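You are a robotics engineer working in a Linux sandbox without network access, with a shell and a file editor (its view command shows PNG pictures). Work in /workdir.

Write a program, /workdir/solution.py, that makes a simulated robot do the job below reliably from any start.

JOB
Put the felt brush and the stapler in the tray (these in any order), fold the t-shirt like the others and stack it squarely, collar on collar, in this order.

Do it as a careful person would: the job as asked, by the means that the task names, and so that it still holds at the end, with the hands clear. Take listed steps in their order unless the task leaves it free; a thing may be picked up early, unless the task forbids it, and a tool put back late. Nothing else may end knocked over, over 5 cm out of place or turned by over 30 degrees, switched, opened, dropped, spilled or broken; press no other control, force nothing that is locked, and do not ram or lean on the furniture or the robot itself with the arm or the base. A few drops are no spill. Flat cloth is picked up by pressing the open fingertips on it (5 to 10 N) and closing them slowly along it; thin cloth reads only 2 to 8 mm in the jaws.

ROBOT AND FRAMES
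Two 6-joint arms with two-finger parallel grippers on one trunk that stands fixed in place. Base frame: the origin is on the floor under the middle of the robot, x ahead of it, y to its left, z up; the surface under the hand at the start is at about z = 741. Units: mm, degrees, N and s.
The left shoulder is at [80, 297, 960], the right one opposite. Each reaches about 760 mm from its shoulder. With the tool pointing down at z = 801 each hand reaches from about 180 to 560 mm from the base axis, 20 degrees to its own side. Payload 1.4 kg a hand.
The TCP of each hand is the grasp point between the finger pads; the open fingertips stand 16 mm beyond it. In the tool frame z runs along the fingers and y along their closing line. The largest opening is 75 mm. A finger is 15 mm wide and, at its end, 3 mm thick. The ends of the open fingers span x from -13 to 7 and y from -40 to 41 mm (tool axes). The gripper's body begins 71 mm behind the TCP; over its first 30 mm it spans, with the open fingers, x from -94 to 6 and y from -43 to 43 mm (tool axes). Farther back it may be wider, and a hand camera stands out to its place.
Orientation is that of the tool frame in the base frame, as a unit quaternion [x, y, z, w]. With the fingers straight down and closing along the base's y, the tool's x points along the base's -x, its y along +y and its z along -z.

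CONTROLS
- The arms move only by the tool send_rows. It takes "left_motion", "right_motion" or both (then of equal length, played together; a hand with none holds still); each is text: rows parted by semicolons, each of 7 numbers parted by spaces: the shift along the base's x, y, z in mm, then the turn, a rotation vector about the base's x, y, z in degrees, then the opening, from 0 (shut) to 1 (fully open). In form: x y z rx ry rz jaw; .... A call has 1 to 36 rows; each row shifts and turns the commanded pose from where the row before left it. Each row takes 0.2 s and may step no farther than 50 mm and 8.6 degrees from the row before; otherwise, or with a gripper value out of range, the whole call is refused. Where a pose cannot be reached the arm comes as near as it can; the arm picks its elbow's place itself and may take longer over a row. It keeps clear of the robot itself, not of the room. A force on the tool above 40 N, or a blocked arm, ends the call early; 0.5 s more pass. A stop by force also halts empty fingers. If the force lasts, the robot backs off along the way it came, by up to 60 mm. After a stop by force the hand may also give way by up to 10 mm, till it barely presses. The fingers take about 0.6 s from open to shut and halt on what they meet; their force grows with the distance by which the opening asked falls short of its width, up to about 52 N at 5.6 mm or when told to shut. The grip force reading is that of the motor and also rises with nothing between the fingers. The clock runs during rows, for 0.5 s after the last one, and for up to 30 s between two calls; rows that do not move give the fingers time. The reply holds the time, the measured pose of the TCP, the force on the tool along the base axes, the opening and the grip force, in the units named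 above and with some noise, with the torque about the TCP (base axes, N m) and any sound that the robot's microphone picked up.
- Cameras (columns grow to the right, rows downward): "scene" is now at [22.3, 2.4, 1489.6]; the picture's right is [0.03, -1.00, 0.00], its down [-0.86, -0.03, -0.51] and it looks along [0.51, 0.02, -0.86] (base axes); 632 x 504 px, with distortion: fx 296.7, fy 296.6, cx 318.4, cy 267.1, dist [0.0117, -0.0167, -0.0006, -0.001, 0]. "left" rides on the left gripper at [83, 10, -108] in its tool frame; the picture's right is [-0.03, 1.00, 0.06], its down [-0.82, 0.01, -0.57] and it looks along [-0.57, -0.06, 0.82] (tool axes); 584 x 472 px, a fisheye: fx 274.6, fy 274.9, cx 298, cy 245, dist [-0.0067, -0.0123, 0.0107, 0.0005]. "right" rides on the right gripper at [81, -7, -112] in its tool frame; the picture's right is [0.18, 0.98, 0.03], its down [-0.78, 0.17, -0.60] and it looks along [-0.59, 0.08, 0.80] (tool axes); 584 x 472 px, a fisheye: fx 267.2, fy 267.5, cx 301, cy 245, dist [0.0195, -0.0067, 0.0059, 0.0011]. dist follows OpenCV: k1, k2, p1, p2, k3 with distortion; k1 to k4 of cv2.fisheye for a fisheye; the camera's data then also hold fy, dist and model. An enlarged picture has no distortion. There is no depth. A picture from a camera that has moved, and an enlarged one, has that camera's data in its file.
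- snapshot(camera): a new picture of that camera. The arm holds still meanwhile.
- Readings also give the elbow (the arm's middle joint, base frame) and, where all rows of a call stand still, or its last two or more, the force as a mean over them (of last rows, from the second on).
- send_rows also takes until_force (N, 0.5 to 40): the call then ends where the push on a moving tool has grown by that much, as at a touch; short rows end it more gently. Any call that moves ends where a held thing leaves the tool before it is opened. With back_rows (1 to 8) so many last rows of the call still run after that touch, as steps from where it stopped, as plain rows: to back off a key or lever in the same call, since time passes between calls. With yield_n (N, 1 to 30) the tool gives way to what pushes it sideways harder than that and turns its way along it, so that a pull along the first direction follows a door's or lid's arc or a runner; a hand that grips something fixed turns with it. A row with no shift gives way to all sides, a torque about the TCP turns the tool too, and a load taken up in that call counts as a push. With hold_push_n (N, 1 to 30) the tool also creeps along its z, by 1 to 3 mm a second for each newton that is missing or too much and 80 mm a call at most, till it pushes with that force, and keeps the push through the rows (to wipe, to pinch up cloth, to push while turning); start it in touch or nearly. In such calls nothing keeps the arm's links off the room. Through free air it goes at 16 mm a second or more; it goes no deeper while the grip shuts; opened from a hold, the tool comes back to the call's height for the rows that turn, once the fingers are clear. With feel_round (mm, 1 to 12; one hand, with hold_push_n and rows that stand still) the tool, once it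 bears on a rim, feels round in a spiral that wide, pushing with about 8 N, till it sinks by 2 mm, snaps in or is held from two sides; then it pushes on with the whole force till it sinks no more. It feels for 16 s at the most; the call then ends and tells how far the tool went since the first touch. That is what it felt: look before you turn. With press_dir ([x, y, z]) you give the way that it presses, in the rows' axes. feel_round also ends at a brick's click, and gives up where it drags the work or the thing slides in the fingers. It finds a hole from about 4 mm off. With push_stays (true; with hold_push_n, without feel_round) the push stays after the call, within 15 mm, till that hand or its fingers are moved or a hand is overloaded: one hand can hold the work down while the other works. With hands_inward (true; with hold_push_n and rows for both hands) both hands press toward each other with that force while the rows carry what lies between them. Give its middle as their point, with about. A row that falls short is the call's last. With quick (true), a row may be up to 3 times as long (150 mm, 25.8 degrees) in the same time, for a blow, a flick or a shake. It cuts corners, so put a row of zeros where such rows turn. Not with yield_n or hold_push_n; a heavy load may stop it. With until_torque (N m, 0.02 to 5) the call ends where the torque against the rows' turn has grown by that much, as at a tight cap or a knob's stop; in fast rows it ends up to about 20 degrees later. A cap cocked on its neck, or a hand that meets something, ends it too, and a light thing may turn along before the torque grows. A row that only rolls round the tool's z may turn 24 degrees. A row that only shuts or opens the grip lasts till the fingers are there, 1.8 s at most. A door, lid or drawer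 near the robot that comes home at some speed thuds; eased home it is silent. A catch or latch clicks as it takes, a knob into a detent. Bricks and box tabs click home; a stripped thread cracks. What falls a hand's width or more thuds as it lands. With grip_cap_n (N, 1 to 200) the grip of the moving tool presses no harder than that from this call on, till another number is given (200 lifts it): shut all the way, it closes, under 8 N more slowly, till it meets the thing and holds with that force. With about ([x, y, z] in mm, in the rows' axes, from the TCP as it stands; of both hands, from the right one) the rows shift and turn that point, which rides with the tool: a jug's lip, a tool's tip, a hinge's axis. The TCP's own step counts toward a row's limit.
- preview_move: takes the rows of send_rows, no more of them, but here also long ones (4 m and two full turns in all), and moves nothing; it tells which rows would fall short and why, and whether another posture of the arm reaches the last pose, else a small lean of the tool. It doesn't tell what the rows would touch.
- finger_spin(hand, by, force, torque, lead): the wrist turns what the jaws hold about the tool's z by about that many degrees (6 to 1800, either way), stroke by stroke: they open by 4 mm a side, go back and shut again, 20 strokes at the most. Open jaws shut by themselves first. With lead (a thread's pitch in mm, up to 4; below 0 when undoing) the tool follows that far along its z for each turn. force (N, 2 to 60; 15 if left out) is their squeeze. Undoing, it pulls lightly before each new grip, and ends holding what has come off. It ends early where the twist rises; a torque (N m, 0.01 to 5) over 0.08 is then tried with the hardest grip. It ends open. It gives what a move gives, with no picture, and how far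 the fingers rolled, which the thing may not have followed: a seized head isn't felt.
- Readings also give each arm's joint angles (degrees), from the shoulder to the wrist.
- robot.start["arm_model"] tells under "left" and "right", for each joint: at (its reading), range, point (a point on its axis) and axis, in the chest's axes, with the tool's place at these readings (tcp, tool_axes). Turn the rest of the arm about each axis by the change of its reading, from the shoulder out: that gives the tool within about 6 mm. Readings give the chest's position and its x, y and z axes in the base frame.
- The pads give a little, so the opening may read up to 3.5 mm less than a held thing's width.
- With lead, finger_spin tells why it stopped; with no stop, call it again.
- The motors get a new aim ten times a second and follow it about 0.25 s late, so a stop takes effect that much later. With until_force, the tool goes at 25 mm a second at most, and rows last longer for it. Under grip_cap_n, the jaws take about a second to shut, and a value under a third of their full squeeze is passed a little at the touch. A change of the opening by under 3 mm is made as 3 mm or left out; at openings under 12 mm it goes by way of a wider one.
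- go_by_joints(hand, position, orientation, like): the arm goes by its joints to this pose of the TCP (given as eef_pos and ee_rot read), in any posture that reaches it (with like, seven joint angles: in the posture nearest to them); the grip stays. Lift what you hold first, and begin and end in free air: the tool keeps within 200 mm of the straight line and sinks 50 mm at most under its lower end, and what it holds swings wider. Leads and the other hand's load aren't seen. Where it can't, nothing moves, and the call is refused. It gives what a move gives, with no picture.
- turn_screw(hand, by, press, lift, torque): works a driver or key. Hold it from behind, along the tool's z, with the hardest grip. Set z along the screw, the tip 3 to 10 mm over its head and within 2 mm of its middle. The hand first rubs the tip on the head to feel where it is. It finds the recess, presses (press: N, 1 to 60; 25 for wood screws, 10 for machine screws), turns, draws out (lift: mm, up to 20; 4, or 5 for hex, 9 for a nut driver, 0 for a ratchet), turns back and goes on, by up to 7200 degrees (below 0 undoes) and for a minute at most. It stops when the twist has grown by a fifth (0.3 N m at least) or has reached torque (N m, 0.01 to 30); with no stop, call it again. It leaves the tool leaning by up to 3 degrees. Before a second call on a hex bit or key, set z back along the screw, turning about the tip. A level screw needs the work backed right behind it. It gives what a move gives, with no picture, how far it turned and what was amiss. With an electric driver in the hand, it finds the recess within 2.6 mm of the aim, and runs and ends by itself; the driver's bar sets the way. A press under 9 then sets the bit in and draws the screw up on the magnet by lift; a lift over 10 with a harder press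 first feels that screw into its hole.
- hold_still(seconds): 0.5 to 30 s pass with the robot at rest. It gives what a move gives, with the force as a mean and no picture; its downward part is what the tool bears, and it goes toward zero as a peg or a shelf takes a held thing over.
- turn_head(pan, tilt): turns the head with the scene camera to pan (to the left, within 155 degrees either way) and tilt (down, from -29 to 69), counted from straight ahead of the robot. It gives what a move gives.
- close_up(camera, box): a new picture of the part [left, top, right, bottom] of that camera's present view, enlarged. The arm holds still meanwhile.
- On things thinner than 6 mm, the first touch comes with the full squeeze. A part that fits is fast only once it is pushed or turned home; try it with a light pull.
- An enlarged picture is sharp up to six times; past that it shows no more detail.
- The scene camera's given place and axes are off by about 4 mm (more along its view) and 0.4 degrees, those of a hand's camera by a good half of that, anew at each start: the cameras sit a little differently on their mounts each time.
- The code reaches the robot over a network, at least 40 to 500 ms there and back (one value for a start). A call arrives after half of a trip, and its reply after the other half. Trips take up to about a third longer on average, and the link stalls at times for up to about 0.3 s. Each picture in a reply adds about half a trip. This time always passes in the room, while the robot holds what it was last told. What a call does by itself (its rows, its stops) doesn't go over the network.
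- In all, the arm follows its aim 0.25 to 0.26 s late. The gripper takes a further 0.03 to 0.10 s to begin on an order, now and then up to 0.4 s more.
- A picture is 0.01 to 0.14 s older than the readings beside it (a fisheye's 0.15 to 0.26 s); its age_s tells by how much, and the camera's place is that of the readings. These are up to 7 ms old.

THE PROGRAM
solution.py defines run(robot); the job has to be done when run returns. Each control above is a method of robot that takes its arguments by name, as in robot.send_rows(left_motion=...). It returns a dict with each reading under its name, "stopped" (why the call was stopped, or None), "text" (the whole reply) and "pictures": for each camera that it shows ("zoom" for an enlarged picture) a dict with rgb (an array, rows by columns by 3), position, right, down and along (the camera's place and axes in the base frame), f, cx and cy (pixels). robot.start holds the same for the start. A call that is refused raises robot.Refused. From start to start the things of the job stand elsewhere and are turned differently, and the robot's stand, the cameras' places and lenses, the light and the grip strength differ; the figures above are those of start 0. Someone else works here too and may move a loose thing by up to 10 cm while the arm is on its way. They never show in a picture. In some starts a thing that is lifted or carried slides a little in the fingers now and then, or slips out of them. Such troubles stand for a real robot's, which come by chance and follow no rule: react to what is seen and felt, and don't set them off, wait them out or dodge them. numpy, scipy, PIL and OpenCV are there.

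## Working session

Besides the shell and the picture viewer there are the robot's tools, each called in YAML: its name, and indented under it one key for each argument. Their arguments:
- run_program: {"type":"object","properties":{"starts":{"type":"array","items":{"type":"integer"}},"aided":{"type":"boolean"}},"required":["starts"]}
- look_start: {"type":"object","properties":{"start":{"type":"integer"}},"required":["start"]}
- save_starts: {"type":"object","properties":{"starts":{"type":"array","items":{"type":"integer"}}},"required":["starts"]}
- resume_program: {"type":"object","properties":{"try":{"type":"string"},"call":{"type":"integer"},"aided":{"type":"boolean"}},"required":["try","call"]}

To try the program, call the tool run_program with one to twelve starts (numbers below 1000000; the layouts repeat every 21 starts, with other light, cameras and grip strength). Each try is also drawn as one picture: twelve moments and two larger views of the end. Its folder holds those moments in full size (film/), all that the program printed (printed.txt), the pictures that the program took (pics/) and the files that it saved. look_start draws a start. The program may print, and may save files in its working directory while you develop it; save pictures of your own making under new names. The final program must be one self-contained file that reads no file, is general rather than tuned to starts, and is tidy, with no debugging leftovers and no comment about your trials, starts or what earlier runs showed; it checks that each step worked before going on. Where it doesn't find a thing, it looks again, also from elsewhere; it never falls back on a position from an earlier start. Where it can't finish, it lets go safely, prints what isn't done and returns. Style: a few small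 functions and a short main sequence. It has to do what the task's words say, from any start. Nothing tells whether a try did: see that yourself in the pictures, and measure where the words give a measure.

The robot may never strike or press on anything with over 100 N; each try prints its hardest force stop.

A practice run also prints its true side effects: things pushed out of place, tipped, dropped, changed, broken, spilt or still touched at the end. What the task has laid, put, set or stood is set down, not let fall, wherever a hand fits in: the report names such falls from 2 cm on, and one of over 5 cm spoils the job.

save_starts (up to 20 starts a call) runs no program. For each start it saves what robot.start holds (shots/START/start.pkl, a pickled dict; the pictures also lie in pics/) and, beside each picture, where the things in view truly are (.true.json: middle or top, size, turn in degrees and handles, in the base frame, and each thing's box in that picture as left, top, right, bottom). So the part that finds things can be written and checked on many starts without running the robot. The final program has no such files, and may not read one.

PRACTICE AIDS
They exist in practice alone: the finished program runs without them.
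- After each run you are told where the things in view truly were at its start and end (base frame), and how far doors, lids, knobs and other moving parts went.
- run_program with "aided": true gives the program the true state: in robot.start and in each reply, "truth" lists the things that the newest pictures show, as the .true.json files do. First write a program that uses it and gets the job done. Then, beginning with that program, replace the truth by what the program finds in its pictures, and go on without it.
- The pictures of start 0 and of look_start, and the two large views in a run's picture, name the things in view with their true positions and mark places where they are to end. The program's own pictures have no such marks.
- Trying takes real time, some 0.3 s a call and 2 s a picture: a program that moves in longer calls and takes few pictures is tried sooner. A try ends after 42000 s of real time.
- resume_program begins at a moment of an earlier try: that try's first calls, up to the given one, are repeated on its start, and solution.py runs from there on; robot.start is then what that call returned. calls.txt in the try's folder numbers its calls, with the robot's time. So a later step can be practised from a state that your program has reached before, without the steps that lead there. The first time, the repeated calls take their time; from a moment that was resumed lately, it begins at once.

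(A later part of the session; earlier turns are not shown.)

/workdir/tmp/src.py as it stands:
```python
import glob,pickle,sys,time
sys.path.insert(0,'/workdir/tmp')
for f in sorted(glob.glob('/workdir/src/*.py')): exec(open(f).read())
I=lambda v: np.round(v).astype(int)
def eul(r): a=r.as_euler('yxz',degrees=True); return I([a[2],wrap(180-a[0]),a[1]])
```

```bash
cd /workdir && cat src/3_things.py src/4_pile.py
```

```text
# ---------------------------------------------------------------- brush and stapler
def plan_grasp(hand, thing, goal, rise, boxes):
    """The best pair of hand poses that take the thing and set it down at the pose goal, higher by rise."""
    u, sink, flip, skew, lean, roll = combinations(
        np.linspace(-1, 1, 9) * (thing.length / 2 - 18), [13, 18, 23, 28], [0, 180], np.arange(-32, 33, 8),
        np.arange(-15, 61, 5), np.arange(-32, 33, 8)).T
    take, put = tool(thing.pose[2] + flip + skew, lean, roll), tool(goal[2], lean)
    _, tilt, steepness = abs(take.as_matrix()[:, 2].T)
    depth = columns(0, 0, (sink - 11 + tilt * thing.width / 2) / steepness)
    start = at(placed(thing.pose, np.where(flip, -u, u), 0), thing.top - 11) + take.apply(depth)
    end = at(placed(goal, u, 0), thing.top - 11 + rise) + put.apply(depth)
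    play, room = hand_gap(start, take, FULL, [thing]), hand_gap(start, take, FULL, boxes)
    usable = (play > 1) & (room > 3) & (abs(local(thing.pose, start)[0]) < thing.length / 2 - 10)
    usable &= reaches(hand, start, take) & reaches(hand, end, put)
    cost = 0.5 * abs(u) + 1500 / sink + 0.6 * abs(skew) + 0.2 * abs(lean) + abs(roll) - 2 * play - 2 * np.minimum(room, 8)
    best = int(np.argmin(np.where(usable, cost, np.inf)))
    return (hand, (start[best], take[best]), (end[best], put[best])) if usable.any() else None


def flat_spot(cam, z, table):
    """The smoothest place that both hands reach."""
    shade = np.log(cv2.GaussianBlur(top_view(cam, z)[..., 1] / table[1], (0, 0), 1.5))
    creases = cv2.blur(np.hypot(*np.gradient(shade)) ** 2, (50, 90))
    allowed = (abs(GRID - [370, 0]) < [35, 120]).all(-1)
    return GRID[allowed][creases[allowed].argmin()]


def seen_offset(cam, thing):
    """How far aside and lower than expected a hand's camera sees the thing; None where it no longer lies there."""
    warm = warm_mask(np.float32(cam["rgb"]) + 2, table_colour(top_view(cam, thing.top - 40)), 0.35)[::2, ::2]
    axes = Rot.from_euler("z", thing.pose[2], degrees=True)

    def overlap(offset):
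        pixels = np.int32(project(cam, thing.coloured + axes.apply(offset)) / 2)
        shown = cv2.fillConvexPoly(np.zeros(warm.shape, np.uint8), cv2.convexHull(pixels), 1) > 0
        return (warm & shown).sum() / (1 + (shown | (warm & grown(shown, 24))).sum()) - (norm(offset * [1, 0.5, 1]) / 60) ** 2

    best = np.zeros(3)
    for step in (8.0, 2.5):
        best = max(best + step * combinations([-1, 0, 1], np.arange(-3, 4), np.arange(-2, 3)), key=overlap)
    return axes.apply([0, best[1], min(best[2], 0)]) if overlap(best) > 0.45 else None


def pick_up(arms, thing, hand, start, rot, trusting):
    """Close in on the thing by the hand's camera and grip it; tells whether the hand holds it."""
    back = 25 * UP - rot.apply([0, 0, 45])
    if not arms.travel({hand: (start + back, rot)}, FULL):
        return False
    offset = seen_offset(arms.robot.snapshot(camera=hand)["pictures"][hand], thing)
    if offset is not None:
        start = start + offset
    elif not trusting:
        return False
    if arms.move({hand: [(start + 0.7 * back, rot), (start, rot)]}, 14) and arms.tip(hand)[2] < start[2] + 12:
        arms.grip([hand], 0, 2)
    return 22 < arms.width(hand) < 62


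def set_down(arms, hand, end, rot, tray):
    """Lower the held thing; where it comes to rest too high in the tray, try a little to either side."""
    for aside, slack in [(0, 9), (-12, 9), (12, 9)] * int(tray.covers(end)) + [(0, 18)]:
        spot = end + rot.apply([0, aside, 0])
        if arms.move({hand: [(spot + 30 * UP, rot), (spot, rot)]}, 10) and arms.tip(hand)[2] < end[2] + slack:
            return True
        arms.shift({hand: 40 * UP})
    return False


def carry_thing(arms, thing, tray, hand, take, put, trusting):
    """Take the thing and carry it to its goal, low but well over the tray's rim; where that fails it is brought back."""
    (start, rot), (end, end_rot) = take, put
    swung = BASE[hand] + (0.75 * norm(start[:2] - BASE[hand]) + 0.25 * norm(end[:2] - BASE[hand])) * toward(
        heading((start + end)[:2] / 2 - BASE[hand]))
    height = start[2] + (72 if tray.covers(end) else 46)
    way = [(at(p, height), r) for p, r in (take, (swung, Rot.concatenate([rot, end_rot]).mean()), put)]
    if pick_up(arms, thing, hand, start, rot, trusting):
        arms.shift({hand: 40 * UP})
        if not (arms.move({hand: way}, 28) and set_down(arms, hand, *put, tray)) and arms.width(hand) > 22:
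            arms.move({hand: [*way[::-1], take]}, 20)
    arms.grip([hand], max(arms.width(hand), thing.width) + 10, 2)
    arms.shift({hand: 75 * UP})


def put_in_tray(arms, scene, name, pile):
    """Bring a thing to its side of the tray; by way of the middle where the right hand cannot do it in one go."""
    fit, others, side = {"the brush": (fit_brush, 1, -1), "the stapler": (fit_stapler, 0, 1)}[name]
    delivered, last = False, None

    def locate(view):
        tray = find_tray(*view)
        masks = loose_things(*view, tray) if tray else []
        if len(masks) > others:
            rough = masks[-1 - others]
            return tray, fit(*scene.close_up(GRID[rough].mean(0), 160), rough), flat_spot(*view)
        return (tray, None, None) if tray and delivered else None

    for _ in range(9):
        tray, thing, middle = scene.find(name, locate)
        if thing is None:
            return
        aside = 26 if side > 0 else 41 - tray.width / 2
        routes = [("right", at(placed(tray.pose, u * (tray.length - thing.length), aside), tray.pose[2]), 5) for u in (0.05, 0.2)]
        routes += [(hand, at(middle, -turn * SIDE[hand]), 3) for hand in ("right", "left") for turn in (0, 20, 40)]
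        plan = next(filter(None, (plan_grasp(hand, thing, goal, rise, scene.boxes(tray, pile)) for hand, goal, rise in routes)), None)
        if plan is None:
            raise Stuck(name + " is out of reach")
        carry_thing(arms, thing, tray, *plan, trusting=last is not None and norm(thing.pose[:2] - last) < 10)
        delivered, last = tray.covers(plan[2][0]), thing.pose[:2]
        arms.park()
    raise Stuck(name + " did not get into the tray")



# ---------------------------------------------------------------- sliding the pile
# A push is its way in the pile's frame and its degrees of turn per mm.
PUSHES = combinations([0, 90, 180, 270], np.linspace(-0.42, 0.42, 9))
# The hand's lean and its cost: fingertips that lean toward the pile spare what lies on it.
PUSH_LEANS = np.array([(-16, 0), (-8, 1), (0, 4), (8, 9), (16, 16), (0, np.inf)])
SPACING = np.array([15.0, 15.0, 5.0])
HOPELESS = 4000.0
RUN_UP = 34.0
UNLOADING = 9.0  # a rise by this out of a touch leaves the fingertips just above the table


def pushed(poses, push, length):
    """Where a push leaves the pile; the fingers hardly grip its side, so it moves squarely ahead of them."""
    turn = push[1] * length
    return at(poses[..., :2] + columns(length * np.sinc(turn / 360)) * toward(poses[..., 2] + push[0] + turn / 2), poses[..., 2] + turn)


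def pusher(poses, push, lean, z, back=0.0):
    """The left hand's pose with its open fingertips against the bulging side of the pile's lowest shirt."""
    way, offset = push[0], -105 * push[1]
    side = placed(at(placed(poses, 9, 2), poses[..., 2] + way), -PACKET[int(way // 90 % 2)] / 2 - back, offset)
    return at(side, z + 0.15 * abs(lean)), tool(poses[..., 2] + way + 180 - 0.12 * offset, lean)


def push_leans(poses, push, z, margin):
    """For each pose of the pile, the best lean with which the hand reaches it for this push, and its cost."""
    leans = np.tile(PUSH_LEANS[-1], (len(poses), 1))
    for lean in PUSH_LEANS[:-1]:
        waiting = np.flatnonzero(leans[:, 1] == np.inf)
        if len(waiting):
            leans[waiting[clearance("left", *pusher(poses[waiting], push, lean[0], z + 4, 10), FULL) > margin]] = lean
    return leans


def pile_room(room, poses):
    """The distance from the pile to the loose shirt, to which room maps the distance."""
    return lookup(room, placed(poses[..., None, :], *(combinations([-1, 0, 1], [-1, -0.5, 0, 0.5, 1]) * PACKET / 2).T)).min(-1)


def feel_table(arms, z):
    """The table's height by the left arm's present readings: only close above it do fingers meet the lowest shirt."""
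    touched = arms.press(["left"], 3, z - 10)
    ends = hand_points(arms.tip("left"), arms.rot("left"), combinations([-10, 7], [-FULL / 2, FULL / 2], [16]))
    return ends[:, 2].min() if touched else z + 10


class Pile:
    """The pile of folded shirts, and a lattice of its poses on which the pushes are planned."""

    def __init__(self, home, z):
        self.home, self.pose, self.z = home, home, z
        self.origin = home - np.ceil((home - [225, 150, -35]) / SPACING) * SPACING
        self.lattice = self.origin + SPACING * columns(*np.indices((26, 34, 26)))
        self.poses = self.lattice.reshape(-1, 3)
        self.strain = [push_leans(self.poses, push, z, 10)[:, 1] for push in PUSHES]

    def cells(self, poses):
        return np.moveaxis((poses - self.origin) / SPACING, -1, 0)

    def nearest(self, poses):
        return np.ravel_multi_index(np.rint(self.cells(poses)).astype(int), self.lattice.shape[:3], mode="clip").astype(np.int32)

    def risk(self, poses, push, room):
        """Cost per mm for nearing the table's edge or the loose shirt."""
        hand = placed(at(poses, poses[:, 2] + push[0]), -PACKET[int(push[0] // 90 % 2)] / 2 - RUN_UP, -105 * push[1])
        excess = [15 - pile_room(room, poses), 55 - lookup(room, hand),
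                  min(self.home[0], 320) - 15 - poses[:, 0], poses[:, 1] - max(self.home[1], 385) - 15]
        return 0.3 + 0.02 * (np.maximum(excess, 0) ** 2).sum(0)

    def prospects(self, misfit, room, care):
        """The cost still to be expected after a push that aims at each pose, given that pushes stray."""
        passed = [self.nearest(pushed(self.poses, push, np.arange(0, 181, 15)[:, None])) for push in PUSHES]
        costs = [100 + 15 * np.cumsum(np.float32(self.risk(self.poses, push, room) + care * strain)[cells], 0)
                 for push, strain, cells in zip(PUSHES, self.strain, passed)]
        value = np.minimum(misfit(self.poses), HOPELESS)
        for _ in range(8):
            expected = ndimage.gaussian_filter(value.reshape(self.lattice.shape[:3]), 0.6, mode="nearest")
            value = np.min([value] + [(cost + expected.ravel()[cells])[1:].min(0) for cost, cells in zip(costs, passed)], 0)
        return expected

    def best_push(self, prospects, room, care):
        lengths, options = np.arange(0, 181, 5), []
        for push in PUSHES:
            ends = pushed(self.pose, push, lengths)
            rate = self.risk(ends, push, room) + care * push_leans(ends, push, self.z, 5)[:, 1]
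            costs = 100 + 5 * np.cumsum(rate) + ndimage.map_coordinates(prospects, self.cells(ends), order=1, cval=HOPELESS)
            options += [(cost, push, length) for cost, length in zip(costs[3:], lengths[3:])]
        return min(options, key=lambda option: option[0])

    def push(self, arms, push, length):
        """Tells whether the fingers got down beside the pile."""
        poses = pushed(self.pose, push, np.linspace(0, length, 2 + length // 30))
        leans = push_leans(poses, push, self.z, 4)[:, 0]
        tip, rot = pusher(poses[0], push, leans[0], self.z, RUN_UP)
        floor = feel_table(arms, self.z) if arms.travel({"left": (tip + 20 * UP, rot)}, FULL) else np.inf
        if floor < self.z + 13:
            arms.move({"left": [pusher(poses[0], push, leans[0], floor + UNLOADING, RUN_UP)]
                       + [pusher(pose, push, lean, floor + UNLOADING) for pose, lean in zip(poses, leans)]}, 16)
            self.pose = poses[-1]
        arms.shift({"left": at(-30 * toward(self.pose[2] + push[0]), 25)})
        arms.park(["left"])
        return floor < self.z + 13

    def slide(self, arms, scene, misfit, locate, room, care):
        """Push the pile and look where it has got to, till another push would not lessen its misfit; gives that."""
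        prospects, misses = self.prospects(misfit, room, care), 0
        for count in range(10):
            cost, push, length = self.best_push(prospects, room, care)
            if cost + 40 * count >= min(misfit(self.pose), HOPELESS) or misses > 1:
                break
            misses += not self.push(arms, push, length)
            self.pose = scene.find("the pile", locate)
        return misfit(self.pose)

    def displacement(self, poses):
        """How badly these poses suit the end: the pile belongs where it stood, but clear of the robot's plate."""
        return 0.7 * norm((poses - self.home + [3, 0, 0]) * [1, 1, 2]) ** 2 + 3 * np.maximum(294 - poses[..., 0], 0) ** 2
```

```bash
cd /workdir && cat src/5_shirt.py
```

```text
# ---------------------------------------------------------------- the shirt
SLANT = 62.0  # heading of shirt and pile for the last fold, at which the hands stand side by side
CROSS_FOLD = 240.0  # from the hem
SIDE_FOLD = 104.0  # from the middle
TAUT = 13.0  # each hand draws outward by this, or the edge between them sags into a pleat


def hover(arms, z, spots, opening, outlines):
    """Take the hands over their (place, orientation) and see by the cloth how far off they are; gives the spots levelled."""
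    arms.error, levelled = {}, {}
    if not arms.travel({hand: (at(xy, z), rot) for hand, (xy, rot) in spots.items()}, opening):
        raise Stuck("the hands do not get to the shirt")
    for hand, (xy, rot) in spots.items():
        error = hand_error(arms.robot.snapshot(camera=hand)["pictures"][hand], arms.reading(hand), outlines)
        arms.error[hand] = local(columns(0, 0, heading(xy - BASE[hand])), error)
        axis = np.cross(rot.apply([0, 1, 0]), UP)
        levelled[hand] = xy, Rot.from_rotvec(-axis * (error[3:] @ axis), degrees=True) * rot
    return levelled


def pinch(arms, z, spots, opening, least):
    """Press the fingertips on the cloth and close them, harder where they hold too few layers; gives the heights they felt."""
    hands, felt = list(spots), {}
    arms.move({hand: [(at(xy, z + 28), rot), (at(xy, z), rot)] for hand, (xy, rot) in spots.items()}, 15)
    for wider, force, demand in ((0, 7, 1), (6, 10, 1), (12, 10, 0.55)):
        arms.grip(hands, opening + wider)
        arms.press(hands, force, z - 25)
        felt = felt or {hand: arms.tip(hand)[2] for hand in hands}
        arms.grip(hands, 0, hold_push_n=force, press_dir=[0, 0, -1])
        hands = [hand for hand in hands if arms.width(hand) < demand * least[hand]]
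        if not hands:
            arms.shift({hand: 45 * UP for hand in spots}, 2)
            return felt
    raise Stuck("the fingers get no hold of the shirt")


def untwisted(hand, tip, yaw, lean, roll):
    """The nearest orientation within easy reach; a roll round the fold disturbs the cloth less than a lean along it."""
    twist, extra = combinations(np.arange(-10, 46, 2), np.arange(-36, 37, 2)).T
    trials = tool(yaw, lean + twist, roll + extra)
    return trials[int(np.argmax(np.minimum(clearance(hand, tip, trials, 0), 13) - 0.1 * np.hypot(twist, 0.6 * extra)))]


def carry_shirt(arms, paths, step):
    """Take each hand through its (place, yaw, lean, roll) and let the cloth come to rest."""
    paths = {hand: [(p, untwisted(hand, p - arms.drift(hand, p), *angles)) for p, *angles in path] for hand, path in paths.items()}
    if not arms.move(paths, step) or min(arms.width(hand) for hand in SIDE) < 0.8:
        raise Stuck("the shirt could not be carried to its place")
    arms.rest(1.5)


def let_go(arms, sweep):
    """Open the fingers as they sweep on, so that they lay the pinched ridge over flat."""
    for opening, part in ((20, 0.25), (42, 0.75)):
        arms.opening = {hand: opening for hand in SIDE}
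        arms.move({hand: [(arms.tip(hand) + part * sweep, arms.rot(hand))] for hand in SIDE}, 12)
    for hand in ("right", "left"):
        arms.move({hand: [(arms.tip(hand) + 45 * UP - arms.rot(hand).apply([0, 0, 20]), arms.rot(hand))]})
        arms.park([hand])
    arms.error = {}


def fold_in_half(arms, scene, tray, hem):
    """Lift the shirt across its middle and lay it down slanted, beside the tray, with its lower half underneath."""
    across = {hand: 148.0 * side for hand, side in SIDE.items()}
    start, end = at(placed(hem, CROSS_FOLD, 0), hem[2]), np.array([402.0, -190.0, SLANT])
    end[1] += max(local(end, tray.corners())[0].max() + 15, 0) / np.sin(np.radians(SLANT))
    yaw = {hand: max(start[2] - 90, heading(placed(start, 0, v) - BASE[hand]) - 100) for hand, v in across.items()}
    spots = {hand: (placed(start, 0, v), tool(yaw[hand])) for hand, v in across.items()}
    mask = cloth_mask(top_view(scene.cam, scene.z + 4), scene.table) & shirt_area(hem)
    spots = hover(arms, scene.z + 32, spots, 16, [outline(mask, scene.z + 4)])
    pinch(arms, scene.z + 3, spots, 48, {"left": 2.6, "right": 2.6})
    ahead = at(placed(end, 295, 0), SLANT)
    lifting = [(start + (ahead - start) * part, 315, part, 45) for part in np.linspace(0, 1, 6)]
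    laying = [(at(placed(end, u, 0), SLANT), height, 1, roll)
              for u, height, roll in ((302, 240, 45), (170, 100, 35), (80, 34, 24), (26, 12, 14))]
    for line in (lifting, laying):
        carry_shirt(arms, {hand: [(at(placed(pose, 0, v + TAUT * SIDE[hand]), scene.z + height), yaw[hand] + (SLANT - 90 - yaw[hand]) * part, 0, roll)
                                  for pose, height, part, roll in line] for hand, v in across.items()}, 28)
    let_go(arms, at(-38 * toward(SLANT), 5))
    return at(placed(end, 95, 0), SLANT)


def find_half(scene, rough):
    """The print's pose on the halved shirt, the shirt's mask, and how far it extends below and above the print."""
    def locate(view):
        chest = find_print(scene.close_up(rough, 190)[0], scene.z + 14, scene.table, rough)
        if chest is None:
            return None
        u, v = local(chest, GRID)
        mask = blobs(cloth_mask(top_view(view[0], scene.z + 8), scene.table) & (abs(u - 45) < 165) & (abs(v) < 290), 0)[0]
        return chest, mask, np.percentile(u[mask & (abs(abs(v) - 80) < 30)], [0.5, 99.5])

    return scene.find("the halved shirt", locate)


def folding_misfit(room, poses):
    """How badly these poses of the pile suit the last fold: stretched far, the right arm would twist the hanging cloth."""
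    x, _, angle = np.moveaxis(poses, -1, 0)
    stretch = norm(placed(poses, -100, 70) - BASE["right"])
    excess = [385 - x, x - 445, 3 * (58 - angle), 3 * (angle - 80), 18 - pile_room(room, poses), 0.25 * (stretch - 520)]
    return 2 * (np.maximum(excess, 0) ** 2).sum(0)


def fold_onto_pile(arms, scene, half, pile):
    """Lift the halved shirt along one side fold; lay its other side on the pile, and the rest back over it.

    Hanging, the cross fold opens and tends to curl onto the front. So its end is held lower, and it
    lands beyond the pile's edge and is dragged flat from there.
    """
    chest, mask, (near, far) = half
    along, lean = {"right": near + 22, "left": near + 178}, {"right": 29, "left": -5}
    goal = at(placed(pile, 8 - (near + far) / 2, -10), pile[2])
    layers = [outline(grown(drawn(placed(pile, *PILE[PILE[:, 2] == z, :2].T)), -7), scene.z + z) for z in np.unique(PILE[:, 2])]
    hover(arms, scene.z + PILE_TOP + 72, {hand: (placed(goal, u, 45), tool(goal[2], lean[hand], -20)) for hand, u in along.items()}, 60, layers)
    error_over_pile = arms.error
    spots = {hand: (placed(chest, u, SIDE_FOLD), tool(chest[2], lean[hand])) for hand, u in along.items()}
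    spots = hover(arms, scene.z + 37, spots, 60, [outline(mask, scene.z + z) for z in (4, 12)])
    felt = pinch(arms, scene.z + 5, spots, 60, {"left": 4.7, "right": 2.5})
    arms.error = error_over_pile
    slope = 17.5 - 1.1 * np.clip(felt["right"] - felt["left"], -5, 18)

    def held(hand, pose, u, v, height, roll, tilt):
        place = placed(pose, along[hand] + u + 3 * SIDE[hand], v)
        return at(place, scene.z + PILE_TOP + height + (tilt * slope - 3) * SIDE[hand]), pose[2], lean[hand] + 10 * tilt, -roll

    lifting = [(chest, 0, 40, 110, 10, 0), (chest, 0, 30, 360, 35, 1), (goal, -75, 105, 340, 30, 1)]
    landing = [(goal, -75, -25, 205, 10, 1)]
    dragging = [(goal, 0, -75, 191, 25, 1), (goal, -10, -135, 191, 30, 1)]
    laying = [(goal, -10, -88, 198, 22, 1), (goal, -8, -36, 153, 8, 0.9), (goal, 0, 45, 72, 5, 0.4), (goal, 0, 94, 30, 20, 0)]
    for line in (lifting, landing, dragging, laying):
        carry_shirt(arms, {hand: [held(hand, *point) for point in line] for hand in SIDE}, 26)
    let_go(arms, at(30 * toward(pile[2] + 90), 18))


def fetch_pile(arms, scene, pile, half):
    def locate(view):
        return find_pile(*view, grown(half[1], 6), pile.pose)

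    pile.pose = scene.find("the pile", locate)
    room = distance(half[1])
    if pile.slide(arms, scene, lambda poses: folding_misfit(room, poses), locate, room, care=0.05) > 3000:
        raise Stuck("the pile could not be brought into the reach of both hands")


def return_pile(arms, scene, pile, shirt):
    """A new shirt changes the pile's outline, so the pile is followed by the change from where it now appears."""
    known = pile.pose
    seen = scene.find("the pile", lambda view: find_pile(*view, shirt, known, STACK))

    def locate(view):
        stack = find_pile(*view, shirt, pile.pose, STACK)
        return None if stack is None else at(placed(stack, *local(seen, known)), stack[2] + known[2] - seen[2])

    pile.slide(arms, scene, pile.displacement, locate, distance(shirt), care=0.25)
    if norm(pile.pose[:2] - pile.home[:2]) > 45 or abs(pile.pose[2] - pile.home[2]) > 25:
        raise Stuck("the pile could not be brought back to its place")


def fold_and_stack(arms, scene):
    tray, hem, stack = scene.find("the tray, the shirt and its pile", find_layout)
    half = find_half(scene, fold_in_half(arms, scene, tray, hem))
    pile, shirt = Pile(stack.pose, scene.z), half[1]
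    try:
        fetch_pile(arms, scene, pile, half)
        fold_onto_pile(arms, scene, half, pile.pose)
        shirt = np.zeros_like(shirt)
    finally:
        arms.retire(scene.z)
        return_pile(arms, scene, pile, shirt)


def run(robot):
    arms, scene = Arms(robot), Scene(robot)
    undone = ["putting the brush in the tray", "putting the stapler in the tray", "folding and stacking the t-shirt"]
    try:
        arms.park()
        touch_table(arms, scene)
        pile = scene.find("the tray, the shirt and its pile", find_layout)[2]
        for name in ("the brush", "the stapler"):
            put_in_tray(arms, scene, name, pile)
            undone.pop(0)
        fold_and_stack(arms, scene)
    except (Stuck, robot.Refused) as reason:
        print("Not done: %s (%s)." % ("; ".join(undone), reason))
        arms.retire(scene.z)
```

```bash
cd /workdir && cat dev/wrap.py; ls runs | tail -14; grep -n -i 'stop' runs/035*/log.txt | cut -c1-330 | head -20
```

```text
# ================================================================ development wrapper
import time, re, os, builtins, traceback, pickle
T0 = time.time()
START = int(re.search(r'_start(\d+)', os.getcwd()).group(1)) if '_start' in os.getcwd() else -1
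LOG = open('log.txt', 'w')
def print(*a, **k): builtins.print(*a, file=LOG, flush=True)
def short(v):
    if isinstance(v, Rot):
        a = v.as_euler('yxz', degrees=True); return 'R(%.0f,%.0f,%.0f)' % (a[2], wrap(180 - a[0]), a[1])
    if isinstance(v, np.ndarray):
        return '<%s>' % 'x'.join(map(str, v.shape)) if v.size > 12 else '[' + ' '.join('%.1f' % x if abs(x) < 100 else '%.0f' % x for x in v.ravel()) + ']'
    if isinstance(v, dict): return 'cam' if 'rgb' in v else '{' + ', '.join('%s:%s' % (k[0], short(x)) for k, x in v.items()) + '}'
    if isinstance(v, (list, tuple)): return '(' + ', '.join(short(x) for x in v) + ')'
    if isinstance(v, float): return '%.1f' % v
    if isinstance(v, (str, int, bool, np.bool_, type(None))): return str(v)
    return '.'
class Proxy:
    def __init__(s, r): s.r, s.start, s.Refused, s.n, s.state, s.seen = r, r.start, r.Refused, 0, {}, {}
    def __getattr__(s, name):
        def call(**k):
            if False:
                for i in range(3):
                    t = [t for t in s.r.snapshot(camera='scene')['truth'] if t['name'] == 't-shirt']; s.n += 2
                    if t: print('   HANG', t[0]['own_corners'][1:3])
                    s.r.hold_still(seconds=0.5)
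                s.snapshot(camera='scene')
            s.n += 1
            r = getattr(s.r, name)(**k)
            if 'left_eef_pos' in r: s.state = {k: v for k, v in r.items() if k[:4] in ('left', 'righ')}
            o = '  #%d t%.1f r%.0f %s' % (s.n, r.get('t', -1), time.time() - T0, name[:5])
            for h in SIDE:
                if h + '_motion' in k:
                    s.high = r[h + '_eef_pos'][2] > 1000
                    q = Rot.from_quat(r[h + '_ee_rot'])
                    o += ' | %s n%d %s %s F%s w%.1f' % (h[0], k[h + '_motion'].count(';') + 1, short(r[h + '_eef_pos'] + q.apply([0, 0, 16])), short(q), np.round(r[h + '_force']).astype(int), r[h + '_width'])
            if name in ('snapshot', 'close_up'):
                o += ' ' + k['camera']
                for c in r['pictures'].values(): pickle.dump(dict(c, truth=r.get('truth'), state=s.state), open('cam%03d.pkl' % s.n, 'wb'))
                for t in r.get('truth') or []:
                    if 'centre' in t and t['name'] in ('stapler', 'felt brush', 'tray', 'folded t-shirt', 't-shirt'):
                        key = t['name'] + ('%d' % (t['centre'][2] // 1) if 'folded' in t['name'] else '')
                        d = '%s y%.0f%s' % (short(np.array(t['centre'], float)), wrap(t.get('yaw', 0) + (90 if t['name'][0] == 't' or 'fold' in t['name'] else 0)), ' TILT%d' % t['tilt'] if t.get('tilt', 0) > 4 else '')
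                        if 'corners' in t: d += ' top%d' % t['top_z']
                        if s.seen.get(key) != d: o += ' [T %s %s]' % (t['name'][:6], d)
                        s.seen[key] = d
            elif name != 'turn_head':
                extra = [l for l in r['text'].split('\n') if not re.match(r'(t:|left_|right_|chest|head pan|\w+ joints allow)', l)]
                o += ' ' + re.sub(r'stops so far: \d+|out of reach, approached as far as the arm can', '', ' '.join(extra))[:220]
            print(o)
            r = dict(r); r.pop('truth', None)
            return r
        return call
def traced(name, cls=None):
    f = getattr(cls, name) if cls else globals()[name]
    def g(*a, **k):
        t = time.process_time()
        slow = any(isinstance(x, Arms) for x in a)
        if slow: print('>', name, short([x for x in a if short(x) != '.']))
        r = f(*a, **k)
        print('<' if slow else '=', name, short(r), 'cpu%.1f' % (time.process_time() - t))
        return r
    if cls: setattr(cls, name, g)
    else: globals()[name] = g
_carry, _return = carry_shirt, return_pile
def carry_shirt(arms, *a):
    _carry(arms, *a); print('HANG'); arms.robot.snapshot(camera='scene')
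def return_pile(arms, scene, pile, shirt):
    scene.look(); scene.close_up(pile.pose, 200)
    try: _return(arms, scene, pile, shirt)
    finally: scene.close_up(pile.pose, 200)
for _n in 'hover hand_error find_tray find_shirt find_pile find_print find_fingertips fit_brush fit_stapler touch_table plan_grasp seen_offset pick_up set_down carry_thing put_in_tray feel_table fetch_pile return_pile pinch fold_in_half find_half fold_onto_pile'.split() + globals().get('MORE', []):
    if _n in globals(): traced(_n)
traced('push', Pile); traced('slide', Pile)
_run = globals().get('stage', run)
def run(robot):
    try: _run(Proxy(robot))
    except Exception: print(traceback.format_exc()); builtins.print('EXC', traceback.format_exc().strip().split('\n')[-1])
034_start375
034_start377
035_start420
035_start421
035_start422
035_start424
035_start426
035_start429
035_start431
035_start432
035_start434
035_start437
035_start438
035_start440
runs/035_start420/log.txt:162:  #90 t194.4 r1328 send_ | l n25 [294 495 750] R(140,-14,-4) F[0 0 0] w75.1 , the hardest at 40 N stopped in row 21 (left hand): the force on the tool passed its limit at 40 N (the readings are from after the stop); the commanded pose is now the measured one
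runs/035_start424/log.txt:162:  #90 t186.1 r1013 send_ | l n13 [352 365 744] R(133,-15,-2) F[-1  0  0] w74.6 , the hardest at 40 N stopped in row 13 (left hand): the force on the tool passed its limit at 40 N (the readings are from after the stop); the commanded pose is now the measured one
runs/035_start424/log.txt:245:  #142 t289.3 r2222 send_ | l n13 [337 243 739] R(-140,-17,4) F[ 0  0 -1] w75.0 , the hardest at 40 N stopped in row 13 (left hand): the force on the tool passed its limit at 40 N (the readings are from after the stop); the commanded pose is now the measured one
runs/035_start429/log.txt:136:  #78 t142.1 r274 send_ | r n13 [379 -45.2 837] R(0,-0,0) F[-2 -1 -1] w0.0 stopped in row 4 (right hand): the held thing left the tool; the commanded pose is now the measured one
runs/035_start434/log.txt:259:  #151 t290.4 r2290 send_ | l n14 [405 206 741] R(-120,-13,3) F[0 1 0] w75.1 , the hardest at 40 N stopped in row 12 (left hand): the force on the tool passed its limit at 40 N (the readings are from after the stop); the commanded pose is now the measured one
runs/035_start438/log.txt:272:  #156 t306.1 r2229 send_ | l n12 [361 217 745] R(-130,-14,2) F[-2  0  0] w74.8 , the hardest at 40 N stopped in row 12 (left hand): the force on the tool passed its limit at 40 N (the readings are from after the stop); the commanded pose is now the measured one
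```

```bash
cd /workdir && cat tmp/t_stress.py; cat tmp/dbg437.py
```

```text
"""t_stress.py N_PERTURB: finders on the first picture of every distinct start"""
import pickle,sys,glob,os
exec(open('/workdir/tmp/src.py').read())
from multiprocessing import Pool
cv2.setNumThreads(1)
F={}
for f in sorted(glob.glob('/workdir/runs/*/cam003.pkl')): F[int(f.split('start')[1].split('/')[0])]=f
def one(job):
    s,k=job; c=pickle.load(open(F[s],'rb')); T={}
    if c['rgb'].shape[0]!=504 or not c.get('truth'): return None
    for t in c['truth']:
        if 'centre' in t and (t['name'] not in T or t['centre'][2]>T[t['name']]['centre'][2]): T[t['name']]=t
    z=T['tray']['centre'][2]-15; r=np.random.default_rng(s*100+k); d=''
    if k:
        x=np.float32(c['rgb'])/255; g=np.exp(r.normal(0,.15)); cast_=np.exp(r.normal(0,.035,3)); sat=np.exp(r.normal(0,.12)); gam=np.exp(r.normal(0,.08))
        x=x.mean(-1,keepdims=True)+sat*(x-x.mean(-1,keepdims=True)); x=cv2.GaussianBlur(np.float32(x.clip(0,1)**gam*g*cast_),(0,0),r.uniform(.2,.9))+r.normal(0,r.uniform(0,.015),x.shape)
        c['rgb']=np.uint8((x*255).clip(0,255)); d='g%.2f sat%.2f gam%.2f'%(g,sat,gam)
    table=table_colour(top_view(c,z)); view=(c,z,table)
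    try:
        L=find_layout(view)
        if L is None: return s,k,'LAYOUT',find_tray(*view) is None,find_shirt(*view) is None,d
        tray,hem,pile=L; M=loose_things(*view,tray); o=[]
        if len(M)!=2: return s,k,'things %d'%len(M),[I(GRID[m].mean(0)) for m in M],d
        for n,p,lim in (('tray',tray.pose,16),('folded t-shirt',pile.pose,20),('felt brush',GRID[M[0]].mean(0),45),('stapler',GRID[M[1]].mean(0),75)):
            if n in T and norm(p[:2]-T[n]['centre'][:2])>lim: o.append((n,I(p[:2]-T[n]['centre'][:2])))
        if 'folded t-shirt' in T and abs(pile.pose[2]-T['folded t-shirt']['yaw']-90)>7: o.append(('pile yaw',I(pile.pose[2]-T['folded t-shirt']['yaw']-90)))
        return (s,k,o,d) if o else 0
    except Exception as e: return s,k,'EXC',repr(e),d
with Pool(2) as p: R=p.map(one,[(s,k) for s in F for k in range(int(sys.argv[1])+1)])
print(sum(r==0 for r in R),'ok of',sum(r is not None for r in R))
for r in R:
    if r: print(*r)
import pickle,sys
exec(open('/workdir/tmp/src.py').read())
from PIL import Image
c=pickle.load(open(sys.argv[1],'rb')); v=top_view(c,741); t=table_colour(v); print(t)
m=cloth_mask(v,t); w=warm_mask(v,t,0.16); soft=cv2.GaussianBlur(v,(0,0),1)/t; teal=np.log((0.7*soft[...,1]+0.3*soft[...,2])/soft[...,0])
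for p in ([257,440],[300,520],[427,200],[600,100],[480,600],[321,-313],[700,-200]): print(p,lookup(cv2.blur(v,(9,9)),np.array(p,float)).round(),lookup(cv2.blur(teal,(9,9)),np.array(p,float)).round(2))
o=v.copy(); o[m]=o[m]*.5+[0,120,0]; o[w]=o[w]*.5+[120,0,0]
W=Image.new('RGB',(632+755,504)); W.paste(Image.fromarray(c['rgb']),(0,0)); W.paste(Image.fromarray(np.uint8(o.clip(0,255))),(632,0)); W.save('/workdir/tmp/a.png')
```

```bash
cd /workdir && sed -n 155,172p runs/035_start420/log.txt | cut -c1-260; echo; sed -n 155,170p runs/035_start424/log.txt | cut -c1-260; echo;  sed -n 236,254p runs/035_start424/log.txt | cut -c1-260; echo; sed -n 250,268p runs/035_start434/log.txt | cut -c1-260
```

```text
> push ([270 0.3])
  #86 t185.6 r1317 send_ | l n14 [296 673 764] R(99,-15,-1) F[ -4 -10   1] w75.1 
> feel_table (740.2)
  #87 t186.9 r1318 send_ | l n3 [296 673 756] R(99,-15,-1) F[1 2 0] w75.1 
  #88 t188.2 r1319 send_ | l n3 [295 673 749] R(99,-15,-1) F[-1 -2  2] w75.1 
  #89 t189.5 r1320 send_ | l n3 [295 673 747] R(99,-15,-1) F[-2 -4  3] w74.8 
< feel_table 743.9 cpu0.0
  #90 t194.4 r1328 send_ | l n25 [294 495 750] R(140,-14,-4) F[0 0 0] w75.1 , the hardest at 40 N stopped in row 21 (left hand): the force on the tool passed its limit at 40 N (the readings are from after the stop); the commanded pose is now the measured one
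  #91 t195.7 r1330 send_ | l n3 [265 507 772] R(140,-14,-3) F[-1 -2 -1] w75.1 , the hardest at 40 N
  #92 t200.4 r1333 send_ | l n20 [172 559 943] R(60,-1,-0) F[ 1  1 -1] w44.9 , the hardest at 40 N
< push True cpu0.0
  #93 t-1.0 r1334 snaps scene [T folded [380 402 772] y46] [T folded [382 411 751] y44]
= find_pile [380 405 45.0] cpu0.1
> push ([270 0.2])
  #94 t205.8 r1338 send_ | l n20 [268 500 769] R(138,-15,-0) F[-2  1  2] w75.1 , the hardest at 40 N
> feel_table (740.2)
  #95 t207.1 r1339 send_ | l n3 [267 500 761] R(138,-15,-0) F[0 1 0] w75.1 , the hardest at 40 N
  #96 t208.4 r1340 send_ | l n3 [267 500 753] R(138,-15,-0) F[0 0 2] w75.1 , the hardest at 40 N

> push ([270 0.4])
  #86 t179.0 r1005 send_ | l n16 [364 494 760] R(102,-16,-0) F[-2  0  2] w74.6 
> feel_table (736.2)
  #87 t180.3 r1006 send_ | l n3 [363 493 752] R(102,-16,0) F[0 0 0] w74.6 
  #88 t181.5 r1007 send_ | l n3 [364 494 745] R(102,-16,0) F[ 3  3 -1] w74.6 
  #89 t182.8 r1008 send_ | l n3 [363 494 744] R(102,-16,-0) F[-2  0  5] w74.6 
< feel_table 740.8 cpu0.0
  #90 t186.1 r1013 send_ | l n13 [352 365 744] R(133,-15,-2) F[-1  0  0] w74.6 , the hardest at 40 N stopped in row 13 (left hand): the force on the tool passed its limit at 40 N (the readings are from after the stop); the commanded pose is now the measured on
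  #91 t187.3 r1014 send_ | l n3 [331 385 767] R(133,-15,-1) F[ 2  0 -3] w74.6 , the hardest at 40 N
  #92 t192.4 r1017 send_ | l n22 [171 561 948] R(60,0,-0) F[ 0 -1 -1] w44.7 , the hardest at 40 N
< push True cpu0.0
  #93 t-1.0 r1018 snaps scene [T folded [447 298 768] y42] [T folded [449 307 747] y39]
= find_pile [444 294 38.0] cpu0.1
> push ([180 0.4])
  #94 t196.4 r1021 send_ | l n14 [546 435 759] R(43,4,-2) F[-9 -4  1] w74.6 , the hardest at 40 N
> feel_table (736.2)

> slide (<435x755>)
> push ([0.0 -0.4])
  #137 t280.8 r2143 send_ | l n32 [334 110 761] R(-110,-16,0) F[0 1 3] w75.0 , the hardest at 40 N
> feel_table (736.2)
  #138 t282.1 r2144 send_ | l n3 [333 112 754] R(-110,-16,0) F[0 2 0] w75.0 , the hardest at 40 N
  #139 t283.3 r2145 send_ | l n3 [333 111 746] R(-110,-16,0) F[0 1 3] w75.0 , the hardest at 40 N
  #140 t284.6 r2146 send_ | l n3 [333 111 738] R(-110,-16,0) F[-1  0  1] w75.0 , the hardest at 40 N
  #141 t285.8 r2147 send_ | l n3 [333 111 736] R(-110,-16,0) F[-1  1  4] w75.0 , the hardest at 40 N
< feel_table 733.2 cpu0.0
  #142 t289.3 r2222 send_ | l n13 [337 243 739] R(-140,-17,4) F[ 0  0 -1] w75.0 , the hardest at 40 N stopped in row 13 (left hand): the force on the tool passed its limit at 40 N (the readings are from after the stop); the commanded pose is now the measured o
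  #143 t290.6 r2230 send_ | l n3 [316 222 764] R(-140,-17,4) F[ 3 -1 -3] w75.0 , the hardest at 40 N
  #144 t298.4 r2236 send_ | l n36 [173 559 946] R(60,-0,0) F[ 0 -1 -1] w45.1 , the hardest at 40 N
  #145 t299.3 r2236 send_ | l n1 [173 559 945] R(60,-0,0) F[0 0 0] w45.1 , the hardest at 40 N
< push True cpu0.1
  #146 t-1.0 r2237 snaps scene [T t-shir [450 316 790] y90 top816] [T folded [452 309 768] y51] [T folded [450 318 747] y49]
= find_pile [456 315 51.9] cpu0.1
> push ([90.0 -0.4])
  #147 t304.9 r2241 send_ | l n22 [532 194 759] R(-45,-0,-0) F[0 0 2] w75.0 , the hardest at 40 N
> feel_table (736.2)

> slide (<435x755>)
> push ([0.0 -0.2])
  #146 t282.8 r2222 send_ | l n31 [395 100 759] R(-103,-16,-0) F[-1 -1  0] w75.1 
> feel_table (734.1)
  #147 t284.0 r2223 send_ | l n3 [395 100 752] R(-103,-16,-0) F[ 0 -1  0] w75.1 
  #148 t285.1 r2224 send_ | l n3 [396 101 744] R(-103,-16,-0) F[ 3 -4 -1] w75.1 
  #149 t286.3 r2225 send_ | l n3 [396 100 739] R(-103,-16,-0) F[-1  0  2] w74.9 
  #150 t287.5 r2225 send_ | l n3 [396 99.9 739] R(-103,-16,-0) F[-2  1  4] w74.9 
< feel_table 735.9 cpu0.0
  #151 t290.4 r2290 send_ | l n14 [405 206 741] R(-120,-13,3) F[0 1 0] w75.1 , the hardest at 40 N stopped in row 12 (left hand): the force on the tool passed its limit at 40 N (the readings are from after the stop); the commanded pose is now the measured one
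  #152 t291.5 r2312 send_ | l n3 [384 185 763] R(-120,-13,2) F[ 3 -2 -2] w75.1 , the hardest at 40 N
  #153 t298.9 r2317 send_ | l n34 [171 559 949] R(60,-0,0) F[ 0 -2  0] w45.0 , the hardest at 40 N
< push True cpu0.1
  #154 t-1.0 r2318 snaps scene [T t-shir [468 312 790] y90 top818] [T folded [473 314 768] y69] [T folded [477 323 747] y67]
= find_pile [480 320 71.5] cpu0.1
> push ([0.0 -0.4])
  #155 t306.8 r2329 send_ | l n34 [372 202 756] R(-119,-16,0) F[1 0 2] w75.1 , the hardest at 40 N
> feel_table (734.1)
  #156 t307.9 r2330 send_ | l n3 [373 202 749] R(-119,-16,0) F[0 0 0] w75.1 , the hardest at 40 N
```

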